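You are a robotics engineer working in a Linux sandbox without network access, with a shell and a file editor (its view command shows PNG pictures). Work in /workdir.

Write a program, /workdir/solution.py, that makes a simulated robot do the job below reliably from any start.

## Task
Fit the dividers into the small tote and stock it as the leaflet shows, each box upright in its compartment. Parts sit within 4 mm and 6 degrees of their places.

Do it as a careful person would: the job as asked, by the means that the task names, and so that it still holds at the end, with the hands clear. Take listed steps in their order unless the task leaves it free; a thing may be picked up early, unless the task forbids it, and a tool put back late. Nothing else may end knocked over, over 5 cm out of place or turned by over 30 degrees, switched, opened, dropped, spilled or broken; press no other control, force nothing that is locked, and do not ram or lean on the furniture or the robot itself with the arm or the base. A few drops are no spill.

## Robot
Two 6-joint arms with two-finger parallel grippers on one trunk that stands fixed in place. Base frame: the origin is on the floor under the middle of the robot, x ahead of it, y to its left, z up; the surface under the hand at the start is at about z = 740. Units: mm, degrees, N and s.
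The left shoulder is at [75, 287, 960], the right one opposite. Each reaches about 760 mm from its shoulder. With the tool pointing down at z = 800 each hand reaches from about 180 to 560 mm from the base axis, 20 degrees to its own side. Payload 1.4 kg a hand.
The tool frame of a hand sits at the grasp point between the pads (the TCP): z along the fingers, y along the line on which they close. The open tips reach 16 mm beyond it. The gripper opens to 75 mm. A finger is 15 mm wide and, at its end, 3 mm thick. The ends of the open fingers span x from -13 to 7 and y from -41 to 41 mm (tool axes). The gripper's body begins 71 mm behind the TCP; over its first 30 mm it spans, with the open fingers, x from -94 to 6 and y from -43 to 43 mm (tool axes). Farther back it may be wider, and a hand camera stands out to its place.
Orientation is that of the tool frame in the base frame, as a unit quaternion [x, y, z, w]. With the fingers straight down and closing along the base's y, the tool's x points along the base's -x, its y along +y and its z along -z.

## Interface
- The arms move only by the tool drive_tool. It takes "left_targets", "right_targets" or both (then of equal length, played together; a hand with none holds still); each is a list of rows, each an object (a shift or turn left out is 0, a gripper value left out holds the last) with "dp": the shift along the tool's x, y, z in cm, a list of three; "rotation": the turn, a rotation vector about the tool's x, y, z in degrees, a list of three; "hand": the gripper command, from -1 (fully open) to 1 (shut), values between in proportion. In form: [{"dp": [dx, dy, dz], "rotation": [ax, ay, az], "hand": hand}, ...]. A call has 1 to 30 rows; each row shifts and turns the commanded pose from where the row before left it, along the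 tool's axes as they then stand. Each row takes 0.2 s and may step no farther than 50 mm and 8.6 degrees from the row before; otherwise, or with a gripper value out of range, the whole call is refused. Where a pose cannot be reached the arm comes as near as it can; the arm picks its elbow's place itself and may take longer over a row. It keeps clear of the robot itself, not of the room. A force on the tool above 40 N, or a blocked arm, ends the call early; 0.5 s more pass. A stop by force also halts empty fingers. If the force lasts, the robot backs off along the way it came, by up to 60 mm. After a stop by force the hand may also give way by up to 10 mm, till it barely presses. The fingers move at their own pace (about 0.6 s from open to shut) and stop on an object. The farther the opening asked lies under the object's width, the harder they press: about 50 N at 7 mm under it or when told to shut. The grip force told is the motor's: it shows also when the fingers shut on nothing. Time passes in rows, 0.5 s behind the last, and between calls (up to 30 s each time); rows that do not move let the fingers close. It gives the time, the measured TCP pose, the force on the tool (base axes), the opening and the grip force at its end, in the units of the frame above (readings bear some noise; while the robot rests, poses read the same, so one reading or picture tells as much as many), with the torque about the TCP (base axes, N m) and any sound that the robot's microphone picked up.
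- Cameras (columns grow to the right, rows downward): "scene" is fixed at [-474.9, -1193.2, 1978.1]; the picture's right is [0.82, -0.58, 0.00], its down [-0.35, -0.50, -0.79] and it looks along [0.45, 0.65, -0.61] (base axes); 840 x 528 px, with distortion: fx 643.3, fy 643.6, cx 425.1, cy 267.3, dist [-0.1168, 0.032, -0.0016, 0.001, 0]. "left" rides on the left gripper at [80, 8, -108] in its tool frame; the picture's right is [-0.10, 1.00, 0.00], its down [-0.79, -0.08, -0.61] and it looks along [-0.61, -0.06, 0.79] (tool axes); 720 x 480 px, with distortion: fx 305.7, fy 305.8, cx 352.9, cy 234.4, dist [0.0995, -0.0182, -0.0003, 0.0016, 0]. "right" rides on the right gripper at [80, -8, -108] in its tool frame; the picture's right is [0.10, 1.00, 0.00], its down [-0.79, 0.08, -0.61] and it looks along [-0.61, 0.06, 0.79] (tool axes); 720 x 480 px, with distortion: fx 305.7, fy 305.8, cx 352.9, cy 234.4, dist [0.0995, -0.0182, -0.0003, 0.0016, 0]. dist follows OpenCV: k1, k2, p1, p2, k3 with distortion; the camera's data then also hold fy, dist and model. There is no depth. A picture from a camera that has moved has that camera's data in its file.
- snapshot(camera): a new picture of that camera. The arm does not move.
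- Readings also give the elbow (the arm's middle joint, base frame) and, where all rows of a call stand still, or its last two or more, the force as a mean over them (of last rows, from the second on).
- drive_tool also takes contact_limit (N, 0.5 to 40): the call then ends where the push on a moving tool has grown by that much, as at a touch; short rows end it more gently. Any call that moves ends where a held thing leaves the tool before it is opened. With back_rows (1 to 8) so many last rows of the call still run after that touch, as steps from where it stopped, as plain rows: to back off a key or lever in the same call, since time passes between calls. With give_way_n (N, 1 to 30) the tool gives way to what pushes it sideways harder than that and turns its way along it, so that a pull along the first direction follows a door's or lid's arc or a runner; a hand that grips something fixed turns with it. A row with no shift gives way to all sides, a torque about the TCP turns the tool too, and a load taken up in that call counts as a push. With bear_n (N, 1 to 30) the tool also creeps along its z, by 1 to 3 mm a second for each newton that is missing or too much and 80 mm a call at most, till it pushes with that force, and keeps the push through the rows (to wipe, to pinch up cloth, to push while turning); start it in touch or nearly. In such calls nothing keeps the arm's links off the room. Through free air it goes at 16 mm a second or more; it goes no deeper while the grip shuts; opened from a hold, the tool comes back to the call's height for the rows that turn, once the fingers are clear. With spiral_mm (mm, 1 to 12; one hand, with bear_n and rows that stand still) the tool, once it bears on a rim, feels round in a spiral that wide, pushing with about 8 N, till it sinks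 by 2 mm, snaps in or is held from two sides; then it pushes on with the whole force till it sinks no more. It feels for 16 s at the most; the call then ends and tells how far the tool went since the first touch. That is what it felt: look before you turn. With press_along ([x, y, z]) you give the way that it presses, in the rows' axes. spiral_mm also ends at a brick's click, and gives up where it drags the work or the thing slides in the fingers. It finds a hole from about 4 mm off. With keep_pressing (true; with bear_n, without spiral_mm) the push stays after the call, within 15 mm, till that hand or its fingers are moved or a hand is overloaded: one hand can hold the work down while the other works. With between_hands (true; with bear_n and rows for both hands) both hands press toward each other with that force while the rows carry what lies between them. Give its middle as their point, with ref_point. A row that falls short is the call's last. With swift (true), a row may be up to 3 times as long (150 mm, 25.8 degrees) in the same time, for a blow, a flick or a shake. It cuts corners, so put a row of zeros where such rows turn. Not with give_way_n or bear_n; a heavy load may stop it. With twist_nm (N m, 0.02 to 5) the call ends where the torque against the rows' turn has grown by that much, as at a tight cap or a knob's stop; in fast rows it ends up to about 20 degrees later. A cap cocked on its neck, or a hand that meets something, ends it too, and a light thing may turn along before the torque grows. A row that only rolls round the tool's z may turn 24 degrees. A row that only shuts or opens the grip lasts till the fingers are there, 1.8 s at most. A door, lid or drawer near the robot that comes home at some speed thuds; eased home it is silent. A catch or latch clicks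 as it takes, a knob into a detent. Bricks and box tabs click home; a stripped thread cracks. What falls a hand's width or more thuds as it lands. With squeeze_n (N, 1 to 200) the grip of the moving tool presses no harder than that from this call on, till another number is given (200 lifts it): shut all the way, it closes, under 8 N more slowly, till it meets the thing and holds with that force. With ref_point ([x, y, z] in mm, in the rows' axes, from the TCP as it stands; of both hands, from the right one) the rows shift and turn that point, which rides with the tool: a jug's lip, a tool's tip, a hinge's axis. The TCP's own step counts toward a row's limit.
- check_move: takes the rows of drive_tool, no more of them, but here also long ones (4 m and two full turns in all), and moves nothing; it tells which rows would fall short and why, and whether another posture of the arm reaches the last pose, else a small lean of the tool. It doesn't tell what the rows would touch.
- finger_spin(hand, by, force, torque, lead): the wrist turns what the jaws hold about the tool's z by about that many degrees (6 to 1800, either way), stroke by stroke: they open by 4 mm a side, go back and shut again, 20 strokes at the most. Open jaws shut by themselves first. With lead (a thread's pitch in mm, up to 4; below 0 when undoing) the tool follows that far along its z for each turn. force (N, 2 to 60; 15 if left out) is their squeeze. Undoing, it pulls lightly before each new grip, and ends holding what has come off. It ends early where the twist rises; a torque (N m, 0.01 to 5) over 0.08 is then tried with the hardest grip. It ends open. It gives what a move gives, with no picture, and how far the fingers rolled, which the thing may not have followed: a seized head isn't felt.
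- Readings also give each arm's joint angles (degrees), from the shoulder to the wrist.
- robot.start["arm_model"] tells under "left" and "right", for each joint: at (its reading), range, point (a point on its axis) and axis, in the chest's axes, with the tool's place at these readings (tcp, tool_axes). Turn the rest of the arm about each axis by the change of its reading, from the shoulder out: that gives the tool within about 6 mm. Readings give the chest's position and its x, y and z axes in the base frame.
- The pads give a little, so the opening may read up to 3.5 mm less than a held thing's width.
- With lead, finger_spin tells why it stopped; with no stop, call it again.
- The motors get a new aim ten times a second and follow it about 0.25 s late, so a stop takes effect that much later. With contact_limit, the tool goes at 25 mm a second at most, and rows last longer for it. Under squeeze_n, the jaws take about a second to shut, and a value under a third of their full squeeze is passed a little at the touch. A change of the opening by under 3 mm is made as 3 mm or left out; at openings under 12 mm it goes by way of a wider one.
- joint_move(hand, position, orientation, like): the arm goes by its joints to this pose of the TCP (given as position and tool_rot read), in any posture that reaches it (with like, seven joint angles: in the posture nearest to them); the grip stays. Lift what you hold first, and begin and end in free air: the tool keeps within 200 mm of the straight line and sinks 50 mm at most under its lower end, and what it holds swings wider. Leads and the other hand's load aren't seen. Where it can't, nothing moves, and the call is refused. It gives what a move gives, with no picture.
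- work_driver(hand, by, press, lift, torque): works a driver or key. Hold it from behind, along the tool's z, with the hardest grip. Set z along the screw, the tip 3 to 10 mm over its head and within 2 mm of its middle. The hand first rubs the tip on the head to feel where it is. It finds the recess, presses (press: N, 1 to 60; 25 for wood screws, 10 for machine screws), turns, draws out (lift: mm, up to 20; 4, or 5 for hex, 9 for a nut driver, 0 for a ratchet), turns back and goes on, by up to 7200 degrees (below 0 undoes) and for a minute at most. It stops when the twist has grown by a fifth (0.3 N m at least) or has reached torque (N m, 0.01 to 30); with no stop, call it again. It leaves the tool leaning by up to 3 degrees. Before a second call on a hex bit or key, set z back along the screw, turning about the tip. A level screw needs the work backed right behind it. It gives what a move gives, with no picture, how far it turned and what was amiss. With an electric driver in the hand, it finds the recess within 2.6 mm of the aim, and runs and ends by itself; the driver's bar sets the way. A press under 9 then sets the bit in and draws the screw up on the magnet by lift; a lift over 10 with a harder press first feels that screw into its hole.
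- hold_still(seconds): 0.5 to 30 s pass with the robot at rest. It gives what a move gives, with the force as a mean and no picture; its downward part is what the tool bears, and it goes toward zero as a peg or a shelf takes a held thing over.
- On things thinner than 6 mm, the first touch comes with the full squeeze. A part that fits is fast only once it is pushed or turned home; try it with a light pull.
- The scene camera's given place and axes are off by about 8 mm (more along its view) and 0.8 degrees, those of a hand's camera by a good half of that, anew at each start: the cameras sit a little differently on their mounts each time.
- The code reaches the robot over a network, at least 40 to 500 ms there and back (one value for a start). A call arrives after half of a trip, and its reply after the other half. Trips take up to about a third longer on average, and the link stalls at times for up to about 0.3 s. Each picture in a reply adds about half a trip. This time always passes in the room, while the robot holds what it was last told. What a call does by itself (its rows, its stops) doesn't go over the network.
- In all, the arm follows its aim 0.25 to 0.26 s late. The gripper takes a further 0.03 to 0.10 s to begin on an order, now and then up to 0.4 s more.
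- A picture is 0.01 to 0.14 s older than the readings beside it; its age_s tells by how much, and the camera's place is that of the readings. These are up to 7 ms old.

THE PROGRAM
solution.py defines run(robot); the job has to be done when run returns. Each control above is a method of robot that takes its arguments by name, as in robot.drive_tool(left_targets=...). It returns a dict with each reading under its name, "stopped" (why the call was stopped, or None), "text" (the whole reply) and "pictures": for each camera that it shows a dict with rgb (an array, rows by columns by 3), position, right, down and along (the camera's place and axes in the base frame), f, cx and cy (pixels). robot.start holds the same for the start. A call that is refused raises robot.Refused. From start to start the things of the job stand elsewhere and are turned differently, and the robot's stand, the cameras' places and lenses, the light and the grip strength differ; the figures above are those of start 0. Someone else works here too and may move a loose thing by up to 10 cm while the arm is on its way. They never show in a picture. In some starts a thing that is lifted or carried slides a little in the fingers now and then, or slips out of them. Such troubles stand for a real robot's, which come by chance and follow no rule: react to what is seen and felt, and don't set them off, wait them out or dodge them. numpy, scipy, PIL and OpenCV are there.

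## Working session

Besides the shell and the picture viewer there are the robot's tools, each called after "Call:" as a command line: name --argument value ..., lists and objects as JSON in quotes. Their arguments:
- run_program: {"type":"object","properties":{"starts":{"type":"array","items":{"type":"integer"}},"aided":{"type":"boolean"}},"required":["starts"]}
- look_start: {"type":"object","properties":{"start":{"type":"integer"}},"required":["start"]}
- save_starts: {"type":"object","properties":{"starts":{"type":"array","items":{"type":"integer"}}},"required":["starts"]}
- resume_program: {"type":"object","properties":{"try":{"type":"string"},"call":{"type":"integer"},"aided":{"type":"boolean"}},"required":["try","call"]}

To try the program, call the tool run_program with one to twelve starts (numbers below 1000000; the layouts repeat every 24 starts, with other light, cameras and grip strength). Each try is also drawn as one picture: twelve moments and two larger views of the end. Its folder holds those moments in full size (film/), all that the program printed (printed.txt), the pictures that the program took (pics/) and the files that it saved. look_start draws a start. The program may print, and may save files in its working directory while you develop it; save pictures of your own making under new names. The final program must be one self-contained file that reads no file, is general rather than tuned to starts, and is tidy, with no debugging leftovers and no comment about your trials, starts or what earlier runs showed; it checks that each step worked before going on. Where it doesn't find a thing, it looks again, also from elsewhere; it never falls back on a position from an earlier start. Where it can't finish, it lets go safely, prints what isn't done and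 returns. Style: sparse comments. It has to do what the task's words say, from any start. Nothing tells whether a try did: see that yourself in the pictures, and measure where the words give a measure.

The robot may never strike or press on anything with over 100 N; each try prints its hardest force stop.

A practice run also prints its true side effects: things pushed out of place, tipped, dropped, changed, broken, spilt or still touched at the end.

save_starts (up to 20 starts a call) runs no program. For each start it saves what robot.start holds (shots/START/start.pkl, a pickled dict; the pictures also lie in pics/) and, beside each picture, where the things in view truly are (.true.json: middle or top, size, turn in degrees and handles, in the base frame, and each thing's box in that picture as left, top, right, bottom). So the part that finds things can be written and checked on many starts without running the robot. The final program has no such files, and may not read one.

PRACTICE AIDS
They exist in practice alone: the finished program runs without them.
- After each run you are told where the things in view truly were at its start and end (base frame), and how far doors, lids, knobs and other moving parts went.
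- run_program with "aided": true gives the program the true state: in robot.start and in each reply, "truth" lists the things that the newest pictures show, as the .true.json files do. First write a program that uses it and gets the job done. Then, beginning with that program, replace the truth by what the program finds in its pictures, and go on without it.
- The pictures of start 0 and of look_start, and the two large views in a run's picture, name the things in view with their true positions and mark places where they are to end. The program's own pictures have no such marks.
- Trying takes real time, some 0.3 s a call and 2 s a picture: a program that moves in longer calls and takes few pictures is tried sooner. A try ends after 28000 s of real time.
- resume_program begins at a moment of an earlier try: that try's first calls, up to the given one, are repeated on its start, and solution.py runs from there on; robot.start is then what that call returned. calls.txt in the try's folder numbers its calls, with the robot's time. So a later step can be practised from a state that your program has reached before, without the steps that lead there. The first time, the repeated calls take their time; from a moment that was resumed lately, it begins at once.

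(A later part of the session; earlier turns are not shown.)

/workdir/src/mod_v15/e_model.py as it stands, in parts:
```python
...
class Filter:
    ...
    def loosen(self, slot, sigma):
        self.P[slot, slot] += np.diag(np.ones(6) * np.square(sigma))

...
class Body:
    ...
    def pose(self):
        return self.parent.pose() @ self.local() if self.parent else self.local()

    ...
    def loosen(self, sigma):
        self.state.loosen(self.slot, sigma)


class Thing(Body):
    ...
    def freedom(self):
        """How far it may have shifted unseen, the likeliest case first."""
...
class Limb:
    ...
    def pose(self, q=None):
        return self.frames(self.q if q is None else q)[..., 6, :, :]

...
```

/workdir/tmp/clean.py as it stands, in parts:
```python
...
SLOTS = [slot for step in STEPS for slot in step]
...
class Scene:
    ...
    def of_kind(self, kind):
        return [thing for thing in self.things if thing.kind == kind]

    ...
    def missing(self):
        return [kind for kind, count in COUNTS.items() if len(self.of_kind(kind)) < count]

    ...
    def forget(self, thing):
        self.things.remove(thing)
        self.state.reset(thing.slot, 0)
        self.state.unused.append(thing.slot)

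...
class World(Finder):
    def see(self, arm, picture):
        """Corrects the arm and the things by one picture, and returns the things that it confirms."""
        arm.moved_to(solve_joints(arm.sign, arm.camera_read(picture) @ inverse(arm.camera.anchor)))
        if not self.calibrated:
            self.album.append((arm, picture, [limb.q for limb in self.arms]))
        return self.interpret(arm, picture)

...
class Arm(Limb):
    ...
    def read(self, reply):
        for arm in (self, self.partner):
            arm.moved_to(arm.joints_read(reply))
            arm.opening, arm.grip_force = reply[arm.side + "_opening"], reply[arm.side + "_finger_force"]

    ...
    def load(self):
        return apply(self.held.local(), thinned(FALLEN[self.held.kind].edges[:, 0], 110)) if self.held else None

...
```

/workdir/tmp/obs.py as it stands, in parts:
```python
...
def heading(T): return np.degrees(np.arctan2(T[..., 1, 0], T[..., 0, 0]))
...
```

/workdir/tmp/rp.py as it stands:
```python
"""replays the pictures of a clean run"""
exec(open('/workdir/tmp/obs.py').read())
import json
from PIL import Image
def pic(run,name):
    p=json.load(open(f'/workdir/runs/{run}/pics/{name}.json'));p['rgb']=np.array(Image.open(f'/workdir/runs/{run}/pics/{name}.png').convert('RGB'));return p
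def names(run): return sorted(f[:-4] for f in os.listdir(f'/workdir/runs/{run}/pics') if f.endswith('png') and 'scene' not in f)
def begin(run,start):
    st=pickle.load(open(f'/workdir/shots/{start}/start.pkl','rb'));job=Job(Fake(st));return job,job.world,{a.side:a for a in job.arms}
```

```bash
cd /workdir; python tmp/mm.py tmp/m.png 2 1.0 runs/036_start240/pics/{110_right,115_right,123_left,130_right}.png; cat mod/c_shapes.py mod/d_view.py
```

```text
# ---------------------------------------------------------------- shapes

TABLE = 740
WORK_AREA = np.array([[110, -780], [920, 700]])


class Shape:
    """Solids that block and hide, edge points to fit, skin points whose tint tells the kind,
    and marks without that tint, which tell top from bottom."""

    def __init__(self, size, tint, edges, skin, solids=None, marks=(), step=5):
        self.half = np.array(size, float) / 2
        self.tint = tint
        self.solids = solids or [(np.eye(4), self.half)]
        rows = [(p, unit(b - a), n, m) for a, b, n, m in edges for p in spread(a, b, step)]
        self.edges = np.array(rows)  # point, direction and the normals of the two faces
        self.ranges = np.tile([0, 800], (len(rows), 1))  # from how far each shows clearly
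        self.skin, self.marks = (np.array(points, float).reshape(-1, 2, 3) for points in (skin, marks))  # with normals
        self.top = self.skin[self.skin[:, 1, 2] > 0.1, 0]

    def squeezed(self, opening):
        shape = copy.deepcopy(self)
        shape.edges[:, 0, 1] *= max(opening + 0.3, 50.3) / (2 * self.half[1])
        return shape


CORNERS = grid((-1, 1), (-1, 1), (-1, 1))
BEVEL = (0.4, 0.4, 0.5)  # how much smaller a box looks for its rounded edges


def block_edges(size):
    half = np.array(size) / 2
    return [((s * u + t * v - w) * half, (s * u + t * v + w) * half, s * u, t * v)
            for u, v, w in ((X, Y, Z), (Y, Z, X), (Z, X, Y)) for s in (-1, 1) for t in (-1, 1)]


def on_block(size, count):
    """Points on all faces of a block, with their normals."""
    return np.array([((s * w + a * u + b * v) * size / 2, s * w) for u, v, w in ((X, Y, Z), (Y, Z, X), (Z, X, Y))
                     for s in (-1, 1) for a, b in grid(*[np.linspace(-0.8, 0.8, count)] * 2)])


def outline(T, width, depth):
    ring = apply(T, np.array([[-1, -1, 0], [1, -1, 0], [1, 1, 0], [-1, 1, 0]]) * [width / 2, depth / 2, 0])
    return [(ring[k - 1], ring[k], T[:3, 2], T[:3, 2]) for k in range(4)]


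def box_shape(colour, standing):
    """A standing box goes without its bottom edges, which the stripe printed above them mimics."""
    height = BOXES[colour]
    size = np.array([52, 52, height])
    stripe = [(26 * n + a * np.cross(n, Z) + (8 - height / 2) * Z, n)
              for n in (X, Y, -X, -Y) for a in range(-20, 21, 10)]
    edges = [edge for edge in block_edges(size - BEVEL) if edge[1][2] > 0 or not standing]
    return Shape(size, "rose" if colour in ("pink", "red") else colour, edges, on_block(size, 4), marks=stripe)


def divider_shape(tint, length):
    size = (length, 3, 60)
    return Shape(size, tint, block_edges(size),
                 [(p, Z) for p in spread((-length / 2, 0, 30), (length / 2, 0, 30), 7)])


def lying_shape(tint, length, slots, slot_side):
    """A divider that shows a face."""
    def on_faces(xs, zs):
        return [((x, 1.5 * side, z), side * Y) for x, z, side in grid(xs, zs, (-1, 1))]

    size = (length, 3, 60)
    return Shape(size, tint, block_edges(size), on_faces(np.linspace(-0.46, 0.46, 12) * length, (-24, -8, 8, 24)),
                 marks=on_faces(slots, slot_side * np.arange(6, 27, 4)))


def tote_shape():
    walls = [(shift(x=s * 101), np.array([4, 155, 35])) for s in (-1, 1)]
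    walls += [(shift(y=s * 151), np.array([105, 4, 35])) for s in (-1, 1)]
    walls += [(shift(x, y, -3), np.array([7, 4, 32])) for x, y in grid((-32.8, 32.8), (-143, 143))]
    rim = [edge for inset in (0, 8.5, 14.9) for edge in outline(shift(z=34.5), 210 - inset, 310 - inset)]
    skin = [((x, y, 35), Z) for x, y in grid(np.linspace(-85, 85, 5), np.linspace(-135, 135, 7))]
    shape = Shape((210, 310, 70), "grey", rim, skin, walls)
    # From near, the groove in the rim is sharp and the rounded inner edge is not.
    inset = (shape.half - abs(shape.edges[:, 0]))[:, :2].min(1)
    shape.ranges[(inset > 2) & (inset < 6), 1] = shape.ranges[inset > 6, 0] = 210
    return shape


def leaflet_shape():
    face = shift(z=-128) @ turn(Y, -60) @ shift(x=154.5)
    prop = shift(x=190, z=-128) @ turn(Y, -120) @ shift(x=95)
    skin = [(p, face[:3, 2]) for p in apply(face, grid(np.linspace(-140, 140, 7), np.linspace(-200, 200, 9), [0]))]
    solids = [(face @ shift(z=-2), np.array([150.5, 211, 2])), (prop, np.array([95, 211, 2]))]
    return Shape((300, 422, 256), "white", outline(face, 301, 422), skin, solids)


def fingers_shape():
    """The outline of the open fingers as the hand's camera sees it."""
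    line = np.array([(-31.3, 37.5, -19), (-18.9, 37.5, 0), (-6.1, 37.5, 14.8), (5.25, 37.5, 14.8),
                     (5.25, 40.2, 14.8), (6.65, 44.2, -13.9), (7.7, 56.2, -45)])
    edges = [(a * mirror, b * mirror, X, X) for mirror in ((1, 1, 1), (1, -1, 1)) for a, b in zip(line, line[1:])]
    return Shape((1, 1, 1), None, edges, [], step=2)


DIVIDERS = ("long", "short")
BOXES = {"blue": 96, "pink": 94, "red": 92, "orange": 88, "purple": 86, "green": 84}
SHAPES = {colour: box_shape(colour, True) for colour in BOXES}
SHAPES.update({"tote": tote_shape(), "leaflet": leaflet_shape(), "fingers": fingers_shape(),
               "long": divider_shape("yellow", 292), "short": divider_shape("streak", 192)})
FALLEN = {**SHAPES, **{colour: box_shape(colour, False) for colour in BOXES},
          "long": lying_shape("yellow", 292, (-74.25, 0, 74.25), 1),
          "short": lying_shape("white", 192, (-32.8, 32.8), -1)}

# The leaflet's plan in the tote's frame (x away from the robot, y to its left), in its order of steps.
FLOOR = -31
ROWS = [(65.7, ("blue", "blue", "pink", "red")),
        (0, ("orange", "purple", None, "red")),
        (-65.7, ("orange", "purple", "green", "green"))]
STEPS = [[("long", shift(x, 0, FLOOR + 30) @ turn(Z, 90)) for x in (32.8, -32.8)],
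         [("short", shift(0, y, FLOOR + 30)) for y in (-74.25, 0, 74.25)]]
STEPS += [[(colour, shift(x, y, FLOOR + BOXES[colour] / 2))
           for colour, y in zip(colours, (111.4, 37.1, -37.1, -111.4)) if colour] for x, colours in ROWS]
SLOTS = [slot for step in STEPS for slot in step]


def name_of(kind):
    return kind + (" box" if kind in BOXES else " divider" if kind in DIVIDERS else "")


def turns_of(kind):
    return turn(Z, np.arange(0, 360, 90 if kind in BOXES else 180))


def nearest_turn(kind, T, goal):
    """The one among the like turns of a goal that lies nearest to T."""
    goals = goal @ turns_of(kind)
    return goals[np.argmax(np.trace(inverse(goals) @ T, 0, 1, 2))]


def misfit(kind, T, goal):
    return to_twist(inverse(goal) @ nearest_turn(kind, goal, T))


def finger_points(opening, side):
    """Points on the skin of one finger, in the tool frame."""
    levels = [(15, -7, 3), (8, -13, 4), (0, -19, 5), (-7, -24, 6), (-14, -29, 7), (-26, -40, 12),
              (-38, -58, 17), (-52, -94, 24), (-64, -94, 26)]
    shut = np.array([(x, side * y, z) for z, far, thick in levels
                     for x in np.linspace(7, far, 2 + (7 - far) // 14) for y in (0, thick)])
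    return shut + side * np.asarray(opening)[..., None, None] / 2 * Y


# ---------------------------------------------------------------- pictures

TABLE_TINT = np.array([128, 108, 90], np.float32)
TINTS = {"blue": (130, 155, 0.15), "purple": (36, 95, 0.13), "rose": (-14, 22, 0.2), "deep red": (-14, 22, 0.51),
         "orange": (-66, -40, 0.42), "yellow": (-102, -68, 0.16), "green": (-152, -108, 0.15)}


class Lens:
    def __init__(self, picture):
        self.focal = np.array([picture["f"], picture.get("fy", picture["f"])])
        self.centre = np.array([picture["cx"] - 0.25, picture["cy"] - 0.4])
        self.dist = np.array(picture.get("dist", np.zeros(5)), float)
        self.size = np.array(picture["rgb"].shape[1::-1])

    def pixels(self, points):
        z = np.maximum(points[..., 2], 1.0)
        x, y = points[..., 0] / z, points[..., 1] / z
        r = np.minimum(x * x + y * y, 2.4)
        k1, k2, p1, p2 = self.dist[:4]
        gain = 1 + k1 * r + k2 * r * r + 2 * p1 * y + 2 * p2 * x
        return np.stack([x * gain + p2 * r, y * gain + p1 * r], -1) * self.focal + self.centre

    def rays(self, pixels):
        K = np.array([[self.focal[0], 0, self.centre[0]], [0, self.focal[1], self.centre[1]], [0, 0, 1]])
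        flat = cv2.undistortPoints(pixels.astype(float)[:, None], K, self.dist)[:, 0]
        return np.column_stack([flat, np.ones(len(flat))])

    def cover(self, parts, grow, rim=0):
        """The part of the picture that these convex point sets take up, and a rim around the picture."""
        mask = np.zeros(self.size[::-1], np.uint8)
        mask[[0, -1]] = mask[:, [0, -1]] = rim > 0
        for part in parts:
            part = part[part[:, 2] > 0.2 * norm(part)]
            if len(part) > 2:
                cv2.fillConvexPoly(mask, cv2.convexHull(self.pixels(part).round().astype(np.int32)), 1)
        return cv2.dilate(mask, np.ones((2 * grow + 1,) * 2, np.uint8)) > 0

    def locate(self, points, covered, uv=None):
        """Whole pixels (rows, columns) of points in the camera's frame, and which of them are in clear view."""
        uv = self.pixels(points) if uv is None else uv
        inside = (points[..., 2] > 20) & ((uv > 3) & (uv < self.size - 4)).all(-1)
        u, v = np.moveaxis(np.where(inside[..., None], uv + 0.5, 0).astype(int), -1, 0)
        return (v, u), inside & ~covered[v, u]


def hidden(eye, points, solids):
    """Which points lie behind one of the solids or the robot's plate."""
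    behind = np.zeros(np.broadcast_shapes(np.shape(eye)[:-1] + (1,), points.shape[:-1]), bool)
    for T, half in (*solids, TRUNK[0]):
        back = inverse(T)
        start = apply(back, eye[..., None, :])
        way = apply(back, points) - start + 1e-9
        a, b = (0.4 - half - start) / way, (half - 0.4 - start) / way
        enter, leave = np.minimum(a, b).max(-1), np.maximum(a, b).min(-1)
        behind |= (enter < leave) & (enter < 1) & (leave > 0)
    return behind


class View:
    """One picture, white-balanced on the table top, with its edges and tints."""

    def __init__(self, rgb, lens, covered, table_tint):
        self.lens, self.covered, self.camera = lens, covered, None
        self.rgb = (rgb * TABLE_TINT / table_tint).astype(np.float32)
        soft = cv2.GaussianBlur(self.rgb, (0, 0), 1.0)
        redness, blueness = np.log(soft[..., 0] / soft[..., 1]), np.log(soft[..., 2] / soft[..., 1])
        hue, chroma = np.degrees(np.arctan2(blueness, redness)), np.hypot(redness, blueness)
        self.tints = {name: (hue > a) & (hue < b) & (chroma > least) for name, (a, b, least) in TINTS.items()}
        light = self.rgb.min(2)
        ridge = cv2.morphologyEx(light, cv2.MORPH_TOPHAT, np.ones((13, 13), np.uint8))
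        self.lettering = cv2.GaussianBlur(ridge / (light + 10), (0, 0), 1.5)
        streak = (ridge > 22) & (light > 125) & (chroma < 0.13)
        self.tints.update(grey=(chroma < 0.11) & (light > 55), white=(chroma < 0.16) & (light > 105),
                          streak=cv2.dilate(streak.astype(np.uint8), np.ones((3, 3), np.uint8)) > 0)
        dx, dy = (cv2.Sobel(soft, -1, *order) for order in ((1, 0), (0, 1)))
        edges = cv2.Canny(dx.astype(np.int16), dy.astype(np.int16), 20, 40, L2gradient=True) > 0
        across = np.degrees(np.arctan2(2 * (dx * dy).sum(2), (dx * dx - dy * dy).sum(2))) / 2
        self.distance = np.array([
            cv2.distanceTransform((~edges | (abs(wrap(across - k * 22.5, 180)) > 18)).astype(np.uint8), cv2.DIST_L2, 3)
            for k in range(8)])

    def edge_score(self, poses, edges, tolerance):
        """How well the edge points lie on like edges of the picture, for each pose in the camera's frame."""
        points, eye = edges[:, 0], inverse(poses)[:, :3, 3]
        facing = np.any([eye @ n.T > (points * n).sum(1) for n in (edges[:, 2], edges[:, 3])], 0)
        seen = apply(poses, points)
        uv = self.lens.pixels(seen)
        (v, u), clear = self.lens.locate(seen, self.covered, uv)
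        along = self.lens.pixels(apply(poses, points + edges[:, 1])) - uv
        sector = np.round(np.arctan2(along[..., 0], -along[..., 1]) * 8 / np.pi).astype(int) % 8
        return ((0.6 - np.minimum(self.distance[sector, v, u] / tolerance, 1)) * (clear & facing)).sum(-1)

    def sample(self, poses, skin):
        """For each pose: the pixels of the skin points, and how large they loom (0 out of sight)."""
        sight = inverse(poses)[..., None, :3, 3] - skin[:, 0]
        depth = (sight * skin[:, 1]).sum(-1)
        at, clear = self.lens.locate(apply(poses, skin[:, 0]), self.covered)
        return at, (clear & (depth > 10)) * depth / norm(sight) ** 3

    def edge_offsets(self, T, edges, reach):
        """Pixels from each edge point to the picture's edge beside it, and their rates by the twist of T."""
        points, directions = edges[:, 0], edges[:, 1]
        seen = apply(T, points)
        uv = self.lens.pixels(seen)
        rates = np.stack([self.lens.pixels(seen + 0.01 * axis) - uv for axis in T[:3, :3].T], -1) / 0.01
        along = (rates @ directions[..., None])[..., 0]
        along /= norm(along)[:, None] + 1e-9
        across = along[:, ::-1] * [1, -1]
        steps = np.arange(-reach - 1, reach + 1.01, 0.5)
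        profile = 0
        for k in (-1.5, 0, 1.5):
            xy = (uv[:, None] + steps[:, None] * across[:, None] + k * along[:, None]).astype(np.float32)
            profile += cv2.remap(self.rgb, xy, None, cv2.INTER_CUBIC, borderMode=cv2.BORDER_REPLICATE) / 3
        slope = norm(profile[:, 2:] - profile[:, :-2])
        before, here, after = slope[:, :-2], slope[:, 1:-1], slope[:, 2:]
        peak = (here > before) & (here >= after) & (here > 7)
        bend = np.minimum(before - 2 * here + after, -1e-6)
        offsets = np.where(peak, steps[2:-2] + 0.25 * (before - after) / bend, 99)
        best = np.argmax(peak * np.sqrt(here) / (1 + (3 * offsets / reach) ** 2), 1)
        rates = (across[:, None] @ rates)[:, 0]
        return offsets[np.arange(len(best)), best], np.hstack([rates, np.radians(np.cross(points, rates))])


def climb(score, guesses, sigma, tolerance, count, rounds=5):
    """Narrows a crowd of guesses down to the best, with an ever tighter tolerance in pixels."""
    for _ in range(rounds):
        best = guesses[np.argsort(-score(guesses, max(tolerance, 3)))[:count // 25]]
        guesses = best[RNG.integers(len(best), size=count)] + RNG.normal(size=(count, len(sigma))) * sigma
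        guesses[:len(best)] = best
        sigma, tolerance = sigma * 0.05 ** (1 / rounds), tolerance * 0.17 ** (1 / rounds)
    return guesses[np.argmax(score(guesses, 3))]
```

View /workdir/tmp/m.png

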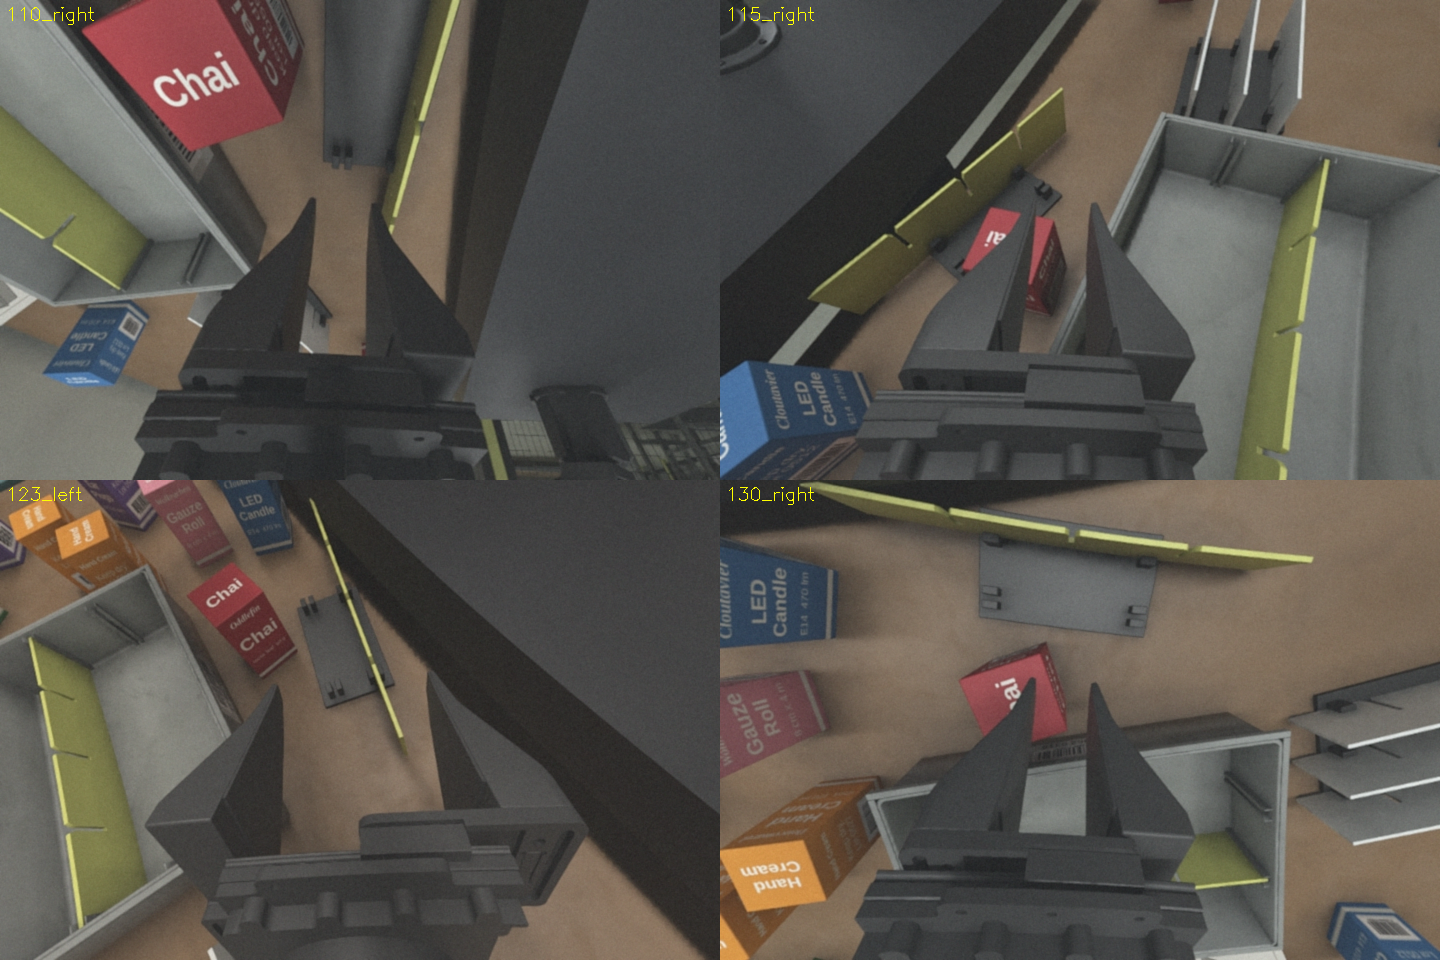

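```bash
cd /workdir; cat > tmp/rp2.py <<'EOF'
exec(open('/workdir/tmp/rp.py').read())
np.set_printoptions(precision=1,suppress=True,linewidth=200)
run='036_start240'
job=pickle.load(open('tmp/cache/rp240.pkl','rb'));w=job.world;A={a.side:a for a in job.arms}
for t in w.of_kind('long'): w.forget(t)
t=Thing(w.state,'long',w.tote,SLOTS[0][1],0);t.loosen(t.freedom()[0]);w.things.append(t)
A['right'].opening=27
ns=names(run)
for nm in ns:
    k=int(nm[:3]);arm=A[nm[4:]]
    if k<110 or k>150: continue
    w.notes=[];sh=w.see(arm,pic(run,nm))
    print(nm,[(t.kind,float(round(s,2))) for t,s in sh.items()],w.missing())
    for n in w.notes:
        if n[0] in('new','locate','forget'): print('    ',*n)
    for t in w.of_kind('long')[1:]:
        print('  FOUND',t.pose()[:3,3],heading(t.pose()),t.fallen);w.forget(t)
EOF
time python tmp/rp2.py; cat mod/e_model.py
```

```text
110_right [('tote', 0.99), ('red', 0.97), ('short', 0.62), ('short', 0.5), ('blue', 0.88), ('long', 0.97)] ['long']
     locate 0 [np.True_, np.True_, np.False_, np.True_] False
     new long [186. -90. 776.] 0.64 0.67 77.0 False
     new long [210.  -3. 776.] 0.61 0.61 76.0 False
     new short [666. 151. 776.] 0.29 0.27 31.0 False
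     new long [490. -42. 774.] 0.97 0.97 72.0 False
     new long [425. -42. 774.] 0.04 0.04 104.0 False
     new long [204. -35. 772.] 0.35 0.0 105.0 False
     new long [204. -36. 772.] 0.36 0.38 105.0 False
     new long [204. -14. 776.] 0.38 0.39 112.0 False
111_right [('tote', 0.98), ('red', 0.97), ('short', 0.6), ('short', 0.53), ('blue', 0.86), ('long', 0.97)] ['long']
     locate 0 [np.True_, np.True_, np.False_, np.True_] False
     new long [207. -15. 776.] 0.63 0.63 76.0 False
     new long [490. -42. 774.] 0.97 0.97 72.0 False
     new long [425. -42. 774.] 0.02 0.02 104.0 False
     new long [204. -35. 772.] 0.37 0.0 109.0 False
     new long [206. -37. 786.] 0.3 0.31 97.0 False
     new long [203. -37. 771.] 0.3 0.0 106.0 False
112_right [('tote', 0.99), ('red', 0.95), ('short', 0.73), ('short', 0.68), ('blue', 0.86), ('long', 0.97)] ['long']
     locate 0 [np.True_, np.True_, np.True_, np.True_] False
     new long [186. -90. 776.] 0.65 0.69 77.0 False
     new long [197. -52. 776.] 0.68 0.68 75.0 False
     new long [490. -42. 774.] 0.97 0.97 72.0 False
     new long [425. -42. 774.] 0.04 0.04 104.0 False
     new long [204. -35. 773.] 0.36 0.0 106.0 False
     new long [208. -27. 778.] 0.37 0.39 105.0 False
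     new long [206. -36. 775.] 0.35 0.36 104.0 False
115_right [('tote', 0.96), ('red', 0.9), ('short', 0.84), ('short', 0.89), ('short', 0.92), ('blue', 0.97), ('long', 0.99)] ['long']
     locate 0 [np.True_, np.True_, np.True_, np.True_] False
     new long [202. -21. 776.] 0.44 0.43 150.0 False
     new long [491. -43. 774.] 0.99 0.99 75.0 False
     new long [425. -42. 774.] 0.07 0.08 94.0 False
     new long [215. -18. 809.] 0.15 0.13 161.0 False
     new long [227. -16. 804.] 0.2 0.0 109.0 False
     new long [213. -17. 807.] 0.15 0.14 161.0 False
118_right [('orange', 1.0), ('blue', 0.47), ('pink', 0.92)] ['long']
     locate 0 [np.True_, np.True_] False
     new purple [ 393. -261.  783.] 0.96 0.89 53.0 False
     new purple [ 393. -261.  783.] 0.96 0.89 53.0 False
     new orange [ 447. -257.  784.] 0.82 0.62 18.0 False
     new long [491. -42. 774.] 0 0 0 False
     new long [425. -42. 774.] 0 0 0 False
121_right [('purple', 0.91), ('purple', 0.97), ('orange', 0.93), ('tote', 0.99), ('green', 0.8), ('leaflet', 1.0), ('short', 0.74), ('short', 0.84), ('green', 0.85), ('pink', 0.98), ('long', 0.98), ('orange', 0.92)] ['long']
     locate 0 [np.True_, np.True_, np.True_, np.True_, np.True_, np.True_, np.True_, np.True_, np.True_, np.True_] False
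     new long [491. -43. 774.] 0.98 0.99 124.0 False
     new long [491. -43. 774.] 0.98 0.99 124.0 True
     new long [425. -42. 774.] 0.05 0.04 120.0 False
     new long [ 598. -138.  864.] 0.72 0.38 61.0 False
     new long [ 572. -115.  898.] 0.73 0.33 69.0 False
     new long [548. -70. 854.] 0.84 0.83 157.0 False
123_left [('purple', 0.79), ('orange', 0.91), ('tote', 0.99), ('red', 0.98), ('blue', 0.83), ('pink', 0.95), ('long', 0.98), ('orange', 0.86)] ['long']
     locate 0 [np.True_, np.True_, np.True_, np.True_, np.True_, np.True_] False
     new long [207. -13. 776.] 0.65 0.33 198.0 False
     new long [491. -43. 774.] 0.98 0.98 163.0 False
     new long [425. -43. 774.] 0.03 0.03 129.0 False
     new long [ 215. -189.  828.] 0.91 0.08 20.0 False
     new long [ 177. -122.  799.] 0.92 0.91 117.0 False
     new long [ 237. -187.  813.] 0.71 0.2 55.0 False
127_right [('orange', 0.94), ('tote', 0.98), ('red', 0.86), ('leaflet', 1.0), ('short', 0.84), ('short', 0.98), ('blue', 0.92), ('blue', 0.86), ('green', 0.86), ('pink', 0.89), ('long', 0.99), ('orange', 0.83)] ['long']
     locate 0 [np.True_, np.True_, np.True_, np.True_, np.True_, np.True_, np.True_] False
     new long [206. -17. 776.] 0.68 0.58 55.0 False
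     new long [491. -43. 774.] 0.99 0.99 168.0 False
     new long [491. -43. 774.] 0.99 0.99 168.0 True
     new long [425. -43. 774.] 0.03 0.03 148.0 False
     new long [639. -24. 751.] 0.94 0.98 96.0 False
     new long [645. -21. 758.] 0.82 0.84 85.0 False
     new long [556. -42. 814.] 0.67 0.56 134.0 False
130_right [('orange', 1.0), ('tote', 1.0), ('red', 0.94), ('short', 0.79), ('short', 0.78), ('short', 0.64), ('blue', 0.83), ('blue', 0.87), ('pink', 0.89), ('orange', 0.89)] ['long']
     locate 0 [np.True_, np.True_, np.True_, np.True_, np.True_, np.True_] False
     new long [203. -29. 776.] 0.67 0.2 187.0 False
     new long [491. -43. 774.] 0 0 0 False
     new long [425. -43. 774.] 0.05 0.03 40.0 False
     new long [206. -82. 886.] 0.77 0.76 98.0 False
     new long [202. -64. 850.] 0.51 0.15 132.0 False
     new long [229.  -6. 898.] 0.4 0.31 142.0 False
134_left [('red', 0.67), ('tote', 1.0), ('short', 0.75), ('short', 1.0), ('short', 0.86), ('blue', 0.99)] ['long']
     locate 0 [np.True_, np.True_, np.True_] False
     new long [204. -20. 776.] 0.57 0.46 123.0 False
     new long [491. -43. 774.] 0 0 0 False
     new long [425. -43. 774.] 0.12 0.12 24.0 False
     new long [234.  80. 863.] 0.81 0.19 114.0 False
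     new long [203. -21. 778.] 0.76 0.67 116.0 False
     new long [242.  34. 886.] 0.98 0.98 73.0 False
136_right [('tote', 0.97), ('red', 1.0), ('leaflet', 1.0), ('short', 0.83), ('short', 1.0), ('pink', 0.93), ('long', 0.95), ('orange', 1.0)] ['long']
     locate 0 [np.True_, np.True_, np.True_, np.True_, np.True_] False
     new long [491. -43. 774.] 0.95 0.97 174.0 False
     new long [425. -43. 774.] 0.05 0.05 83.0 False
     new long [554.  57. 858.] 0.82 0.86 18.0 False
     new long [587.  19. 859.] 0.79 0.38 19.0 False
     new long [558.  18. 869.] 0.4 0.4 96.0 False
140_left [('tote', 0.99), ('leaflet', 1.0), ('short', 0.91), ('short', 0.87), ('short', 0.89), ('blue', 0.89), ('long', 0.98)] ['long']
     locate 0 [np.True_, np.True_, np.True_, np.True_] False
     new long [206. -20. 776.] 0.52 0.49 96.0 False
     new long [491. -43. 774.] 1.0 1.0 43.0 False
     new long [425. -43. 774.] 0.02 0.02 59.0 False
     new long [193. -33. 786.] 0.33 0.23 67.0 False
     new long [245.  73. 858.] 0.12 0.13 33.0 False
     new long [207. -26. 822.] 0.57 0.35 63.0 False
144_left [('tote', 0.98), ('leaflet', 1.0), ('short', 0.9), ('short', 0.94), ('short', 0.84), ('long', 0.97), ('orange', 0.98)] ['long']
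     locate 0 [np.True_, np.True_, np.True_, np.True_] False
     new orange [ 443. -286.  784.] 0.7 0.71 42.0 False
     new long [185. -16. 776.] 0.76 0.55 21.0 False
     new long [491. -43. 775.] 0.98 0.98 174.0 False
     new long [491. -43. 775.] 0.98 0.98 174.0 True
     new long [425. -43. 774.] 0.03 0.03 89.0 False
     new long [389. 100. 821.] 0.35 0.36 101.0 False
     new long [386.  97. 827.] 0.43 0.43 107.0 False
     new long [256.  64. 839.] 0.7 0.71 33.0 False
148_right [('purple', 0.99), ('purple', 1.0), ('green', 0.96), ('leaflet', 1.0), ('green', 0.79), ('orange', 0.66)] ['long']
     locate 0 [np.True_, np.True_, np.True_, np.True_, np.True_] False
     new long [490. -43. 774.] 0 0 0 False
     new long [425. -43. 774.] 0 0 0 False
     new long [ 260. -444.  886.] 0.49 0.0 65.0 False
     new long [ 261. -386.  907.] 0.63 0.17 36.0 False
     new long [ 267. -385.  913.] 0.74 0.78 34.0 False
150_right [('tote', 0.98), ('leaflet', 1.0), ('short', 0.72), ('short', 0.93), ('short', 1.0), ('long', 0.97)] ['long']
     locate 0 [np.True_, np.True_, np.True_] False
     new long [620. -51. 776.] 0.79 0.25 42.0 False
     new long [491. -43. 774.] 0.97 0.97 94.0 False
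     new long [425. -43. 774.] 0.15 0.15 34.0 False
     new long [647. 103. 831.] 0.94 0.94 47.0 False
     new long [550.   5. 872.] 0.81 0.88 72.0 False
     new long [462.  91. 839.] 0.7 0.12 106.0 False
# ---------------------------------------------------------------- what is known of the arms and the things

ON_TABLE = np.array([1, 1, 0, 0, 0, 1])
DRIFT = 0.15
PLAY = np.array([0.12, 0.04, 0.04, 0.05, 0.05, 0.05])


class Filter:
    """A Kalman filter over slots of six numbers each."""

    def __init__(self, slots):
        self.x, self.P = np.zeros(6 * slots), np.zeros((6 * slots, 6 * slots))
        self.unused = [slice(6 * k, 6 * k + 6) for k in range(slots)]

    def take(self, sigma):
        slot = self.unused.pop()
        self.reset(slot, sigma)
        return slot

    def copy(self):
        return self.x.copy(), self.P.copy()

    def restore(self, copy):
        self.x[:], self.P[:] = copy

    def scale(self, slot, factor):
        self.x[slot] *= factor
        self.P[slot] *= factor
        self.P[:, slot] *= factor

    def loosen(self, slot, sigma):
        self.P[slot, slot] += np.diag(np.ones(6) * np.square(sigma))

    def reset(self, slot, sigma, kept=0):
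        self.scale(slot, kept)
        self.loosen(slot, np.multiply(sigma, np.sqrt(1 - kept ** 2)))


class Body:
    """A frame of uncertain pose, on the table or riding on a parent."""

    def __init__(self, state, parent, anchor, sigma):
        self.state, self.parent, self.anchor, self.slot = state, parent, anchor, state.take(sigma)

    def local(self):
        return self.anchor @ from_twist(self.state.x[self.slot])

    def pose(self):
        return self.parent.pose() @ self.local() if self.parent else self.local()

    def jacobian(self):
        J = self.parent.jacobian() if self.parent else np.zeros((6, len(self.state.x)))
        J[:, self.slot] += adjoint(self.pose())
        return J

    def attach(self, parent, anchor, sigma):
        self.parent, self.anchor = parent, anchor
        self.state.reset(self.slot, sigma)

    def loosen(self, sigma):
        self.state.loosen(self.slot, sigma)


class Thing(Body):
    IN_SLOTS = (0.7, 0.5, 1.5, 0.6, 0.4, 0.15)

    def __init__(self, state, kind, parent, anchor, sigma, fallen=False):
        super().__init__(state, parent, anchor, sigma)
        self.kind, self.fallen, self.shape = kind, fallen, (FALLEN if fallen else SHAPES)[kind]
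        self.misses, self.top_proof, self.redness = 0, np.inf, 0

    @property
    def name(self):
        return name_of(self.kind)

    @property
    def held(self):
        return isinstance(self.parent, Limb)

    @property
    def rides(self):
        return isinstance(self.parent, Thing)

    @property
    def seated(self):
        return self.kind in DIVIDERS and self.rides

    @property
    def aloft(self):
        return self.corners()[:, 2].min() > TABLE + 70

    def leeway(self, slide, spin, other=0.0):
        """Sigmas for sliding and spinning on the pads or the table, and for all other ways."""
        across = np.arange(3) == (np.argmax(abs(self.anchor[1, :3])) if self.held else 2)
        free = np.concatenate([~across, across]) | (self.fallen and not self.held)
        return np.where(free, np.repeat([slide, spin], 3), other)

    def freedom(self):
        """How far it may have shifted unseen, the likeliest case first."""
        if self.held:
            return [self.leeway(4, 5, 0.3), self.leeway(10, 20, 1)]
        if self.seated:
            return [self.IN_SLOTS]
        if self.kind == "tote":
            return [self.leeway(5, 3), self.leeway(45, 10)]
        if self.kind in DIVIDERS and not self.fallen:
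            return [(20, 5, 0, 0, 0, 4), self.leeway(13, 8)]
        return [self.leeway(5, 4), self.leeway(13, 8)][:1 if self.parent else 2]

    def corners(self):
        return apply(self.pose(), self.shape.half * CORNERS)

    def solids(self, T=None):
        T = self.pose() if T is None else T
        return [(T @ local, half) for local, half in self.shape.solids]


def ball_row(link, a, b, radius):
    count = 1 + int(np.ceil(norm(np.subtract(b, a)) / radius))
    return [(link, *p, radius) for p in np.linspace(a, b, count)]


class Limb:
    """An arm's true pose as a function of its joint readings, and its camera."""

    def __init__(self, state, side, start):
        self.state, self.side, self.sign = state, side, 1 if side == "right" else -1
        self.offsets, self.drift, self.flex = (state.take(s) for s in ((1.5, 2, 2, 3, 3, 3), DRIFT, 0.3))
        self.stand = Body(state, None, shift(60, -300 * self.sign, 960), (6, 6, 5, 0.8, 1.2, 1.2))
        self.q = self.joints_read(start)
        self.opening = start[side + "_opening"]
        picture = start["pictures"][side]
        self.lens = Lens(picture)
        self.camera = Body(state, self, inverse(forward(self.sign, self.q)) @ self.camera_read(picture),
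                           (6, 6, 8, 0.7, 0.7, 0.7))
        self.fingers, self.finger_fits = Thing(state, "fingers", self, np.eye(4), (0.4, 0.3, 0.4, 0.2, 0.2, 0.2)), 0
        self.table_tints = []
        self.held, self.askew, self.view, self.lettering = None, 0, None, None
        lens_y = -8 * self.sign
        rows = ball_row(1, (0, 0, 0), (0, 0, 264), 48) + ball_row(2, (-30, 0, 30), (-60, 0, 245), 44)
        rows += ball_row(3, (0, 0, 20), (0, 0, 74), 36) + ball_row(3, (-70, 0, 74), (0, 0, 74), 36)
        rows += ball_row(6, (-44, 0, -160), (-44, 0, -100), 32)
        for x in (-80, -55, -30, -6):
            rows += ball_row(6, (x, -34, -79), (x, 34, -79), 17)
        rows += ball_row(6, (0, lens_y, -122), (66, lens_y, -122), 8) + [(6, 88, lens_y, -121, 21)]
        self.links, self.balls = np.array(rows)[:, 0].astype(int), np.array(rows)[:, 1:]

    def joints_read(self, reply):
        """The joint readings, refined by the finer reading of the tool's pose."""
        q = np.delete(reply[self.side + "_joint angles"], 2)
        tool = pose(reply[self.side + "_position"], Rotation.from_quat(reply[self.side + "_tool_rot"]).as_matrix())
        T = forward(self.sign, q)
        J = adjoint(inverse(T)) @ joint_twists(self.sign, link_frames(self.sign, q))
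        weights = np.repeat([0.1, 0.06], 3) ** -2.0
        return q + np.linalg.solve(J.T * weights @ J + np.eye(6) / 0.05 ** 2,
                                   J.T * weights @ to_twist(inverse(T) @ tool))

    @staticmethod
    def camera_read(picture):
        axes = np.column_stack([picture["right"], picture["down"], picture["along"]])
        return pose(picture["position"], Rotation.from_matrix(axes).as_matrix())

    def moved_to(self, q):
        change = abs(q - self.q)
        kept = np.exp(-norm(change) / 40)
        self.state.scale(self.drift, kept)
        self.state.loosen(self.drift, np.hypot(DRIFT * np.sqrt(1 - kept ** 2), PLAY * np.minimum(change / 0.3, 1)))
        self.q = q

    def doubt(self, degrees):
        self.state.loosen(self.drift, degrees)
        self.state.loosen(self.offsets, degrees / 2)

    def errors(self, q):
        x = self.state.x
        return x[self.offsets] + x[self.drift] + x[self.flex] * gravity_torques(self.sign, q)

    def footing(self):
        return self.stand.pose() @ inverse(self.stand.anchor)

    def frames(self, q):
        """The true frames of the links and, last, of the tool."""
        return with_tool(self.footing() @ link_frames(self.sign, q + self.errors(q)))

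    def pose(self, q=None):
        return self.frames(self.q if q is None else q)[..., 6, :, :]

    def jacobian(self):
        J = self.stand.jacobian()
        J[:, self.offsets] = J[:, self.drift] = joint_twists(self.sign, self.frames(self.q)[:6])
        J[:, self.flex] = J[:, self.offsets] * gravity_torques(self.sign, self.q)
        return J

    def joints_for(self, T):
        """The readings at which the tool truly has this pose; NaN out of reach."""
        true = solve_joints(self.sign, inverse(self.footing()) @ T)
        return true - self.errors(true - self.state.x[self.offsets])

    def ball_centres(self, frames):
        return apply(frames[..., self.links, :, :], self.balls[:, None, :3])[..., 0, :]

    def outline(self, camera):
        """Convex point sets that make up the arm, for masking it in a picture of that camera."""
        frames = inverse(camera.pose()) @ self.frames(self.q)
        parts = [apply(frames[6], finger_points(self.opening, side)) for side in (-1, 1)]
        parts.append(apply(frames[6], grid(np.linspace(-94, 10, 4), np.linspace(-48, 48, 5), (-64, -90))))
        shell = grid(*[(-1, 0, 1)] * 3)
        shell /= np.maximum(norm(shell), 1)[:, None]
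        return parts + [centre + radius * shell
                        for link, centre, radius in zip(self.links, self.ball_centres(frames), self.balls[:, 3])
                        if camera is not self.camera or link < 3]


real	0m44.932s
user	0m43.424s
sys	0m0.281s
```

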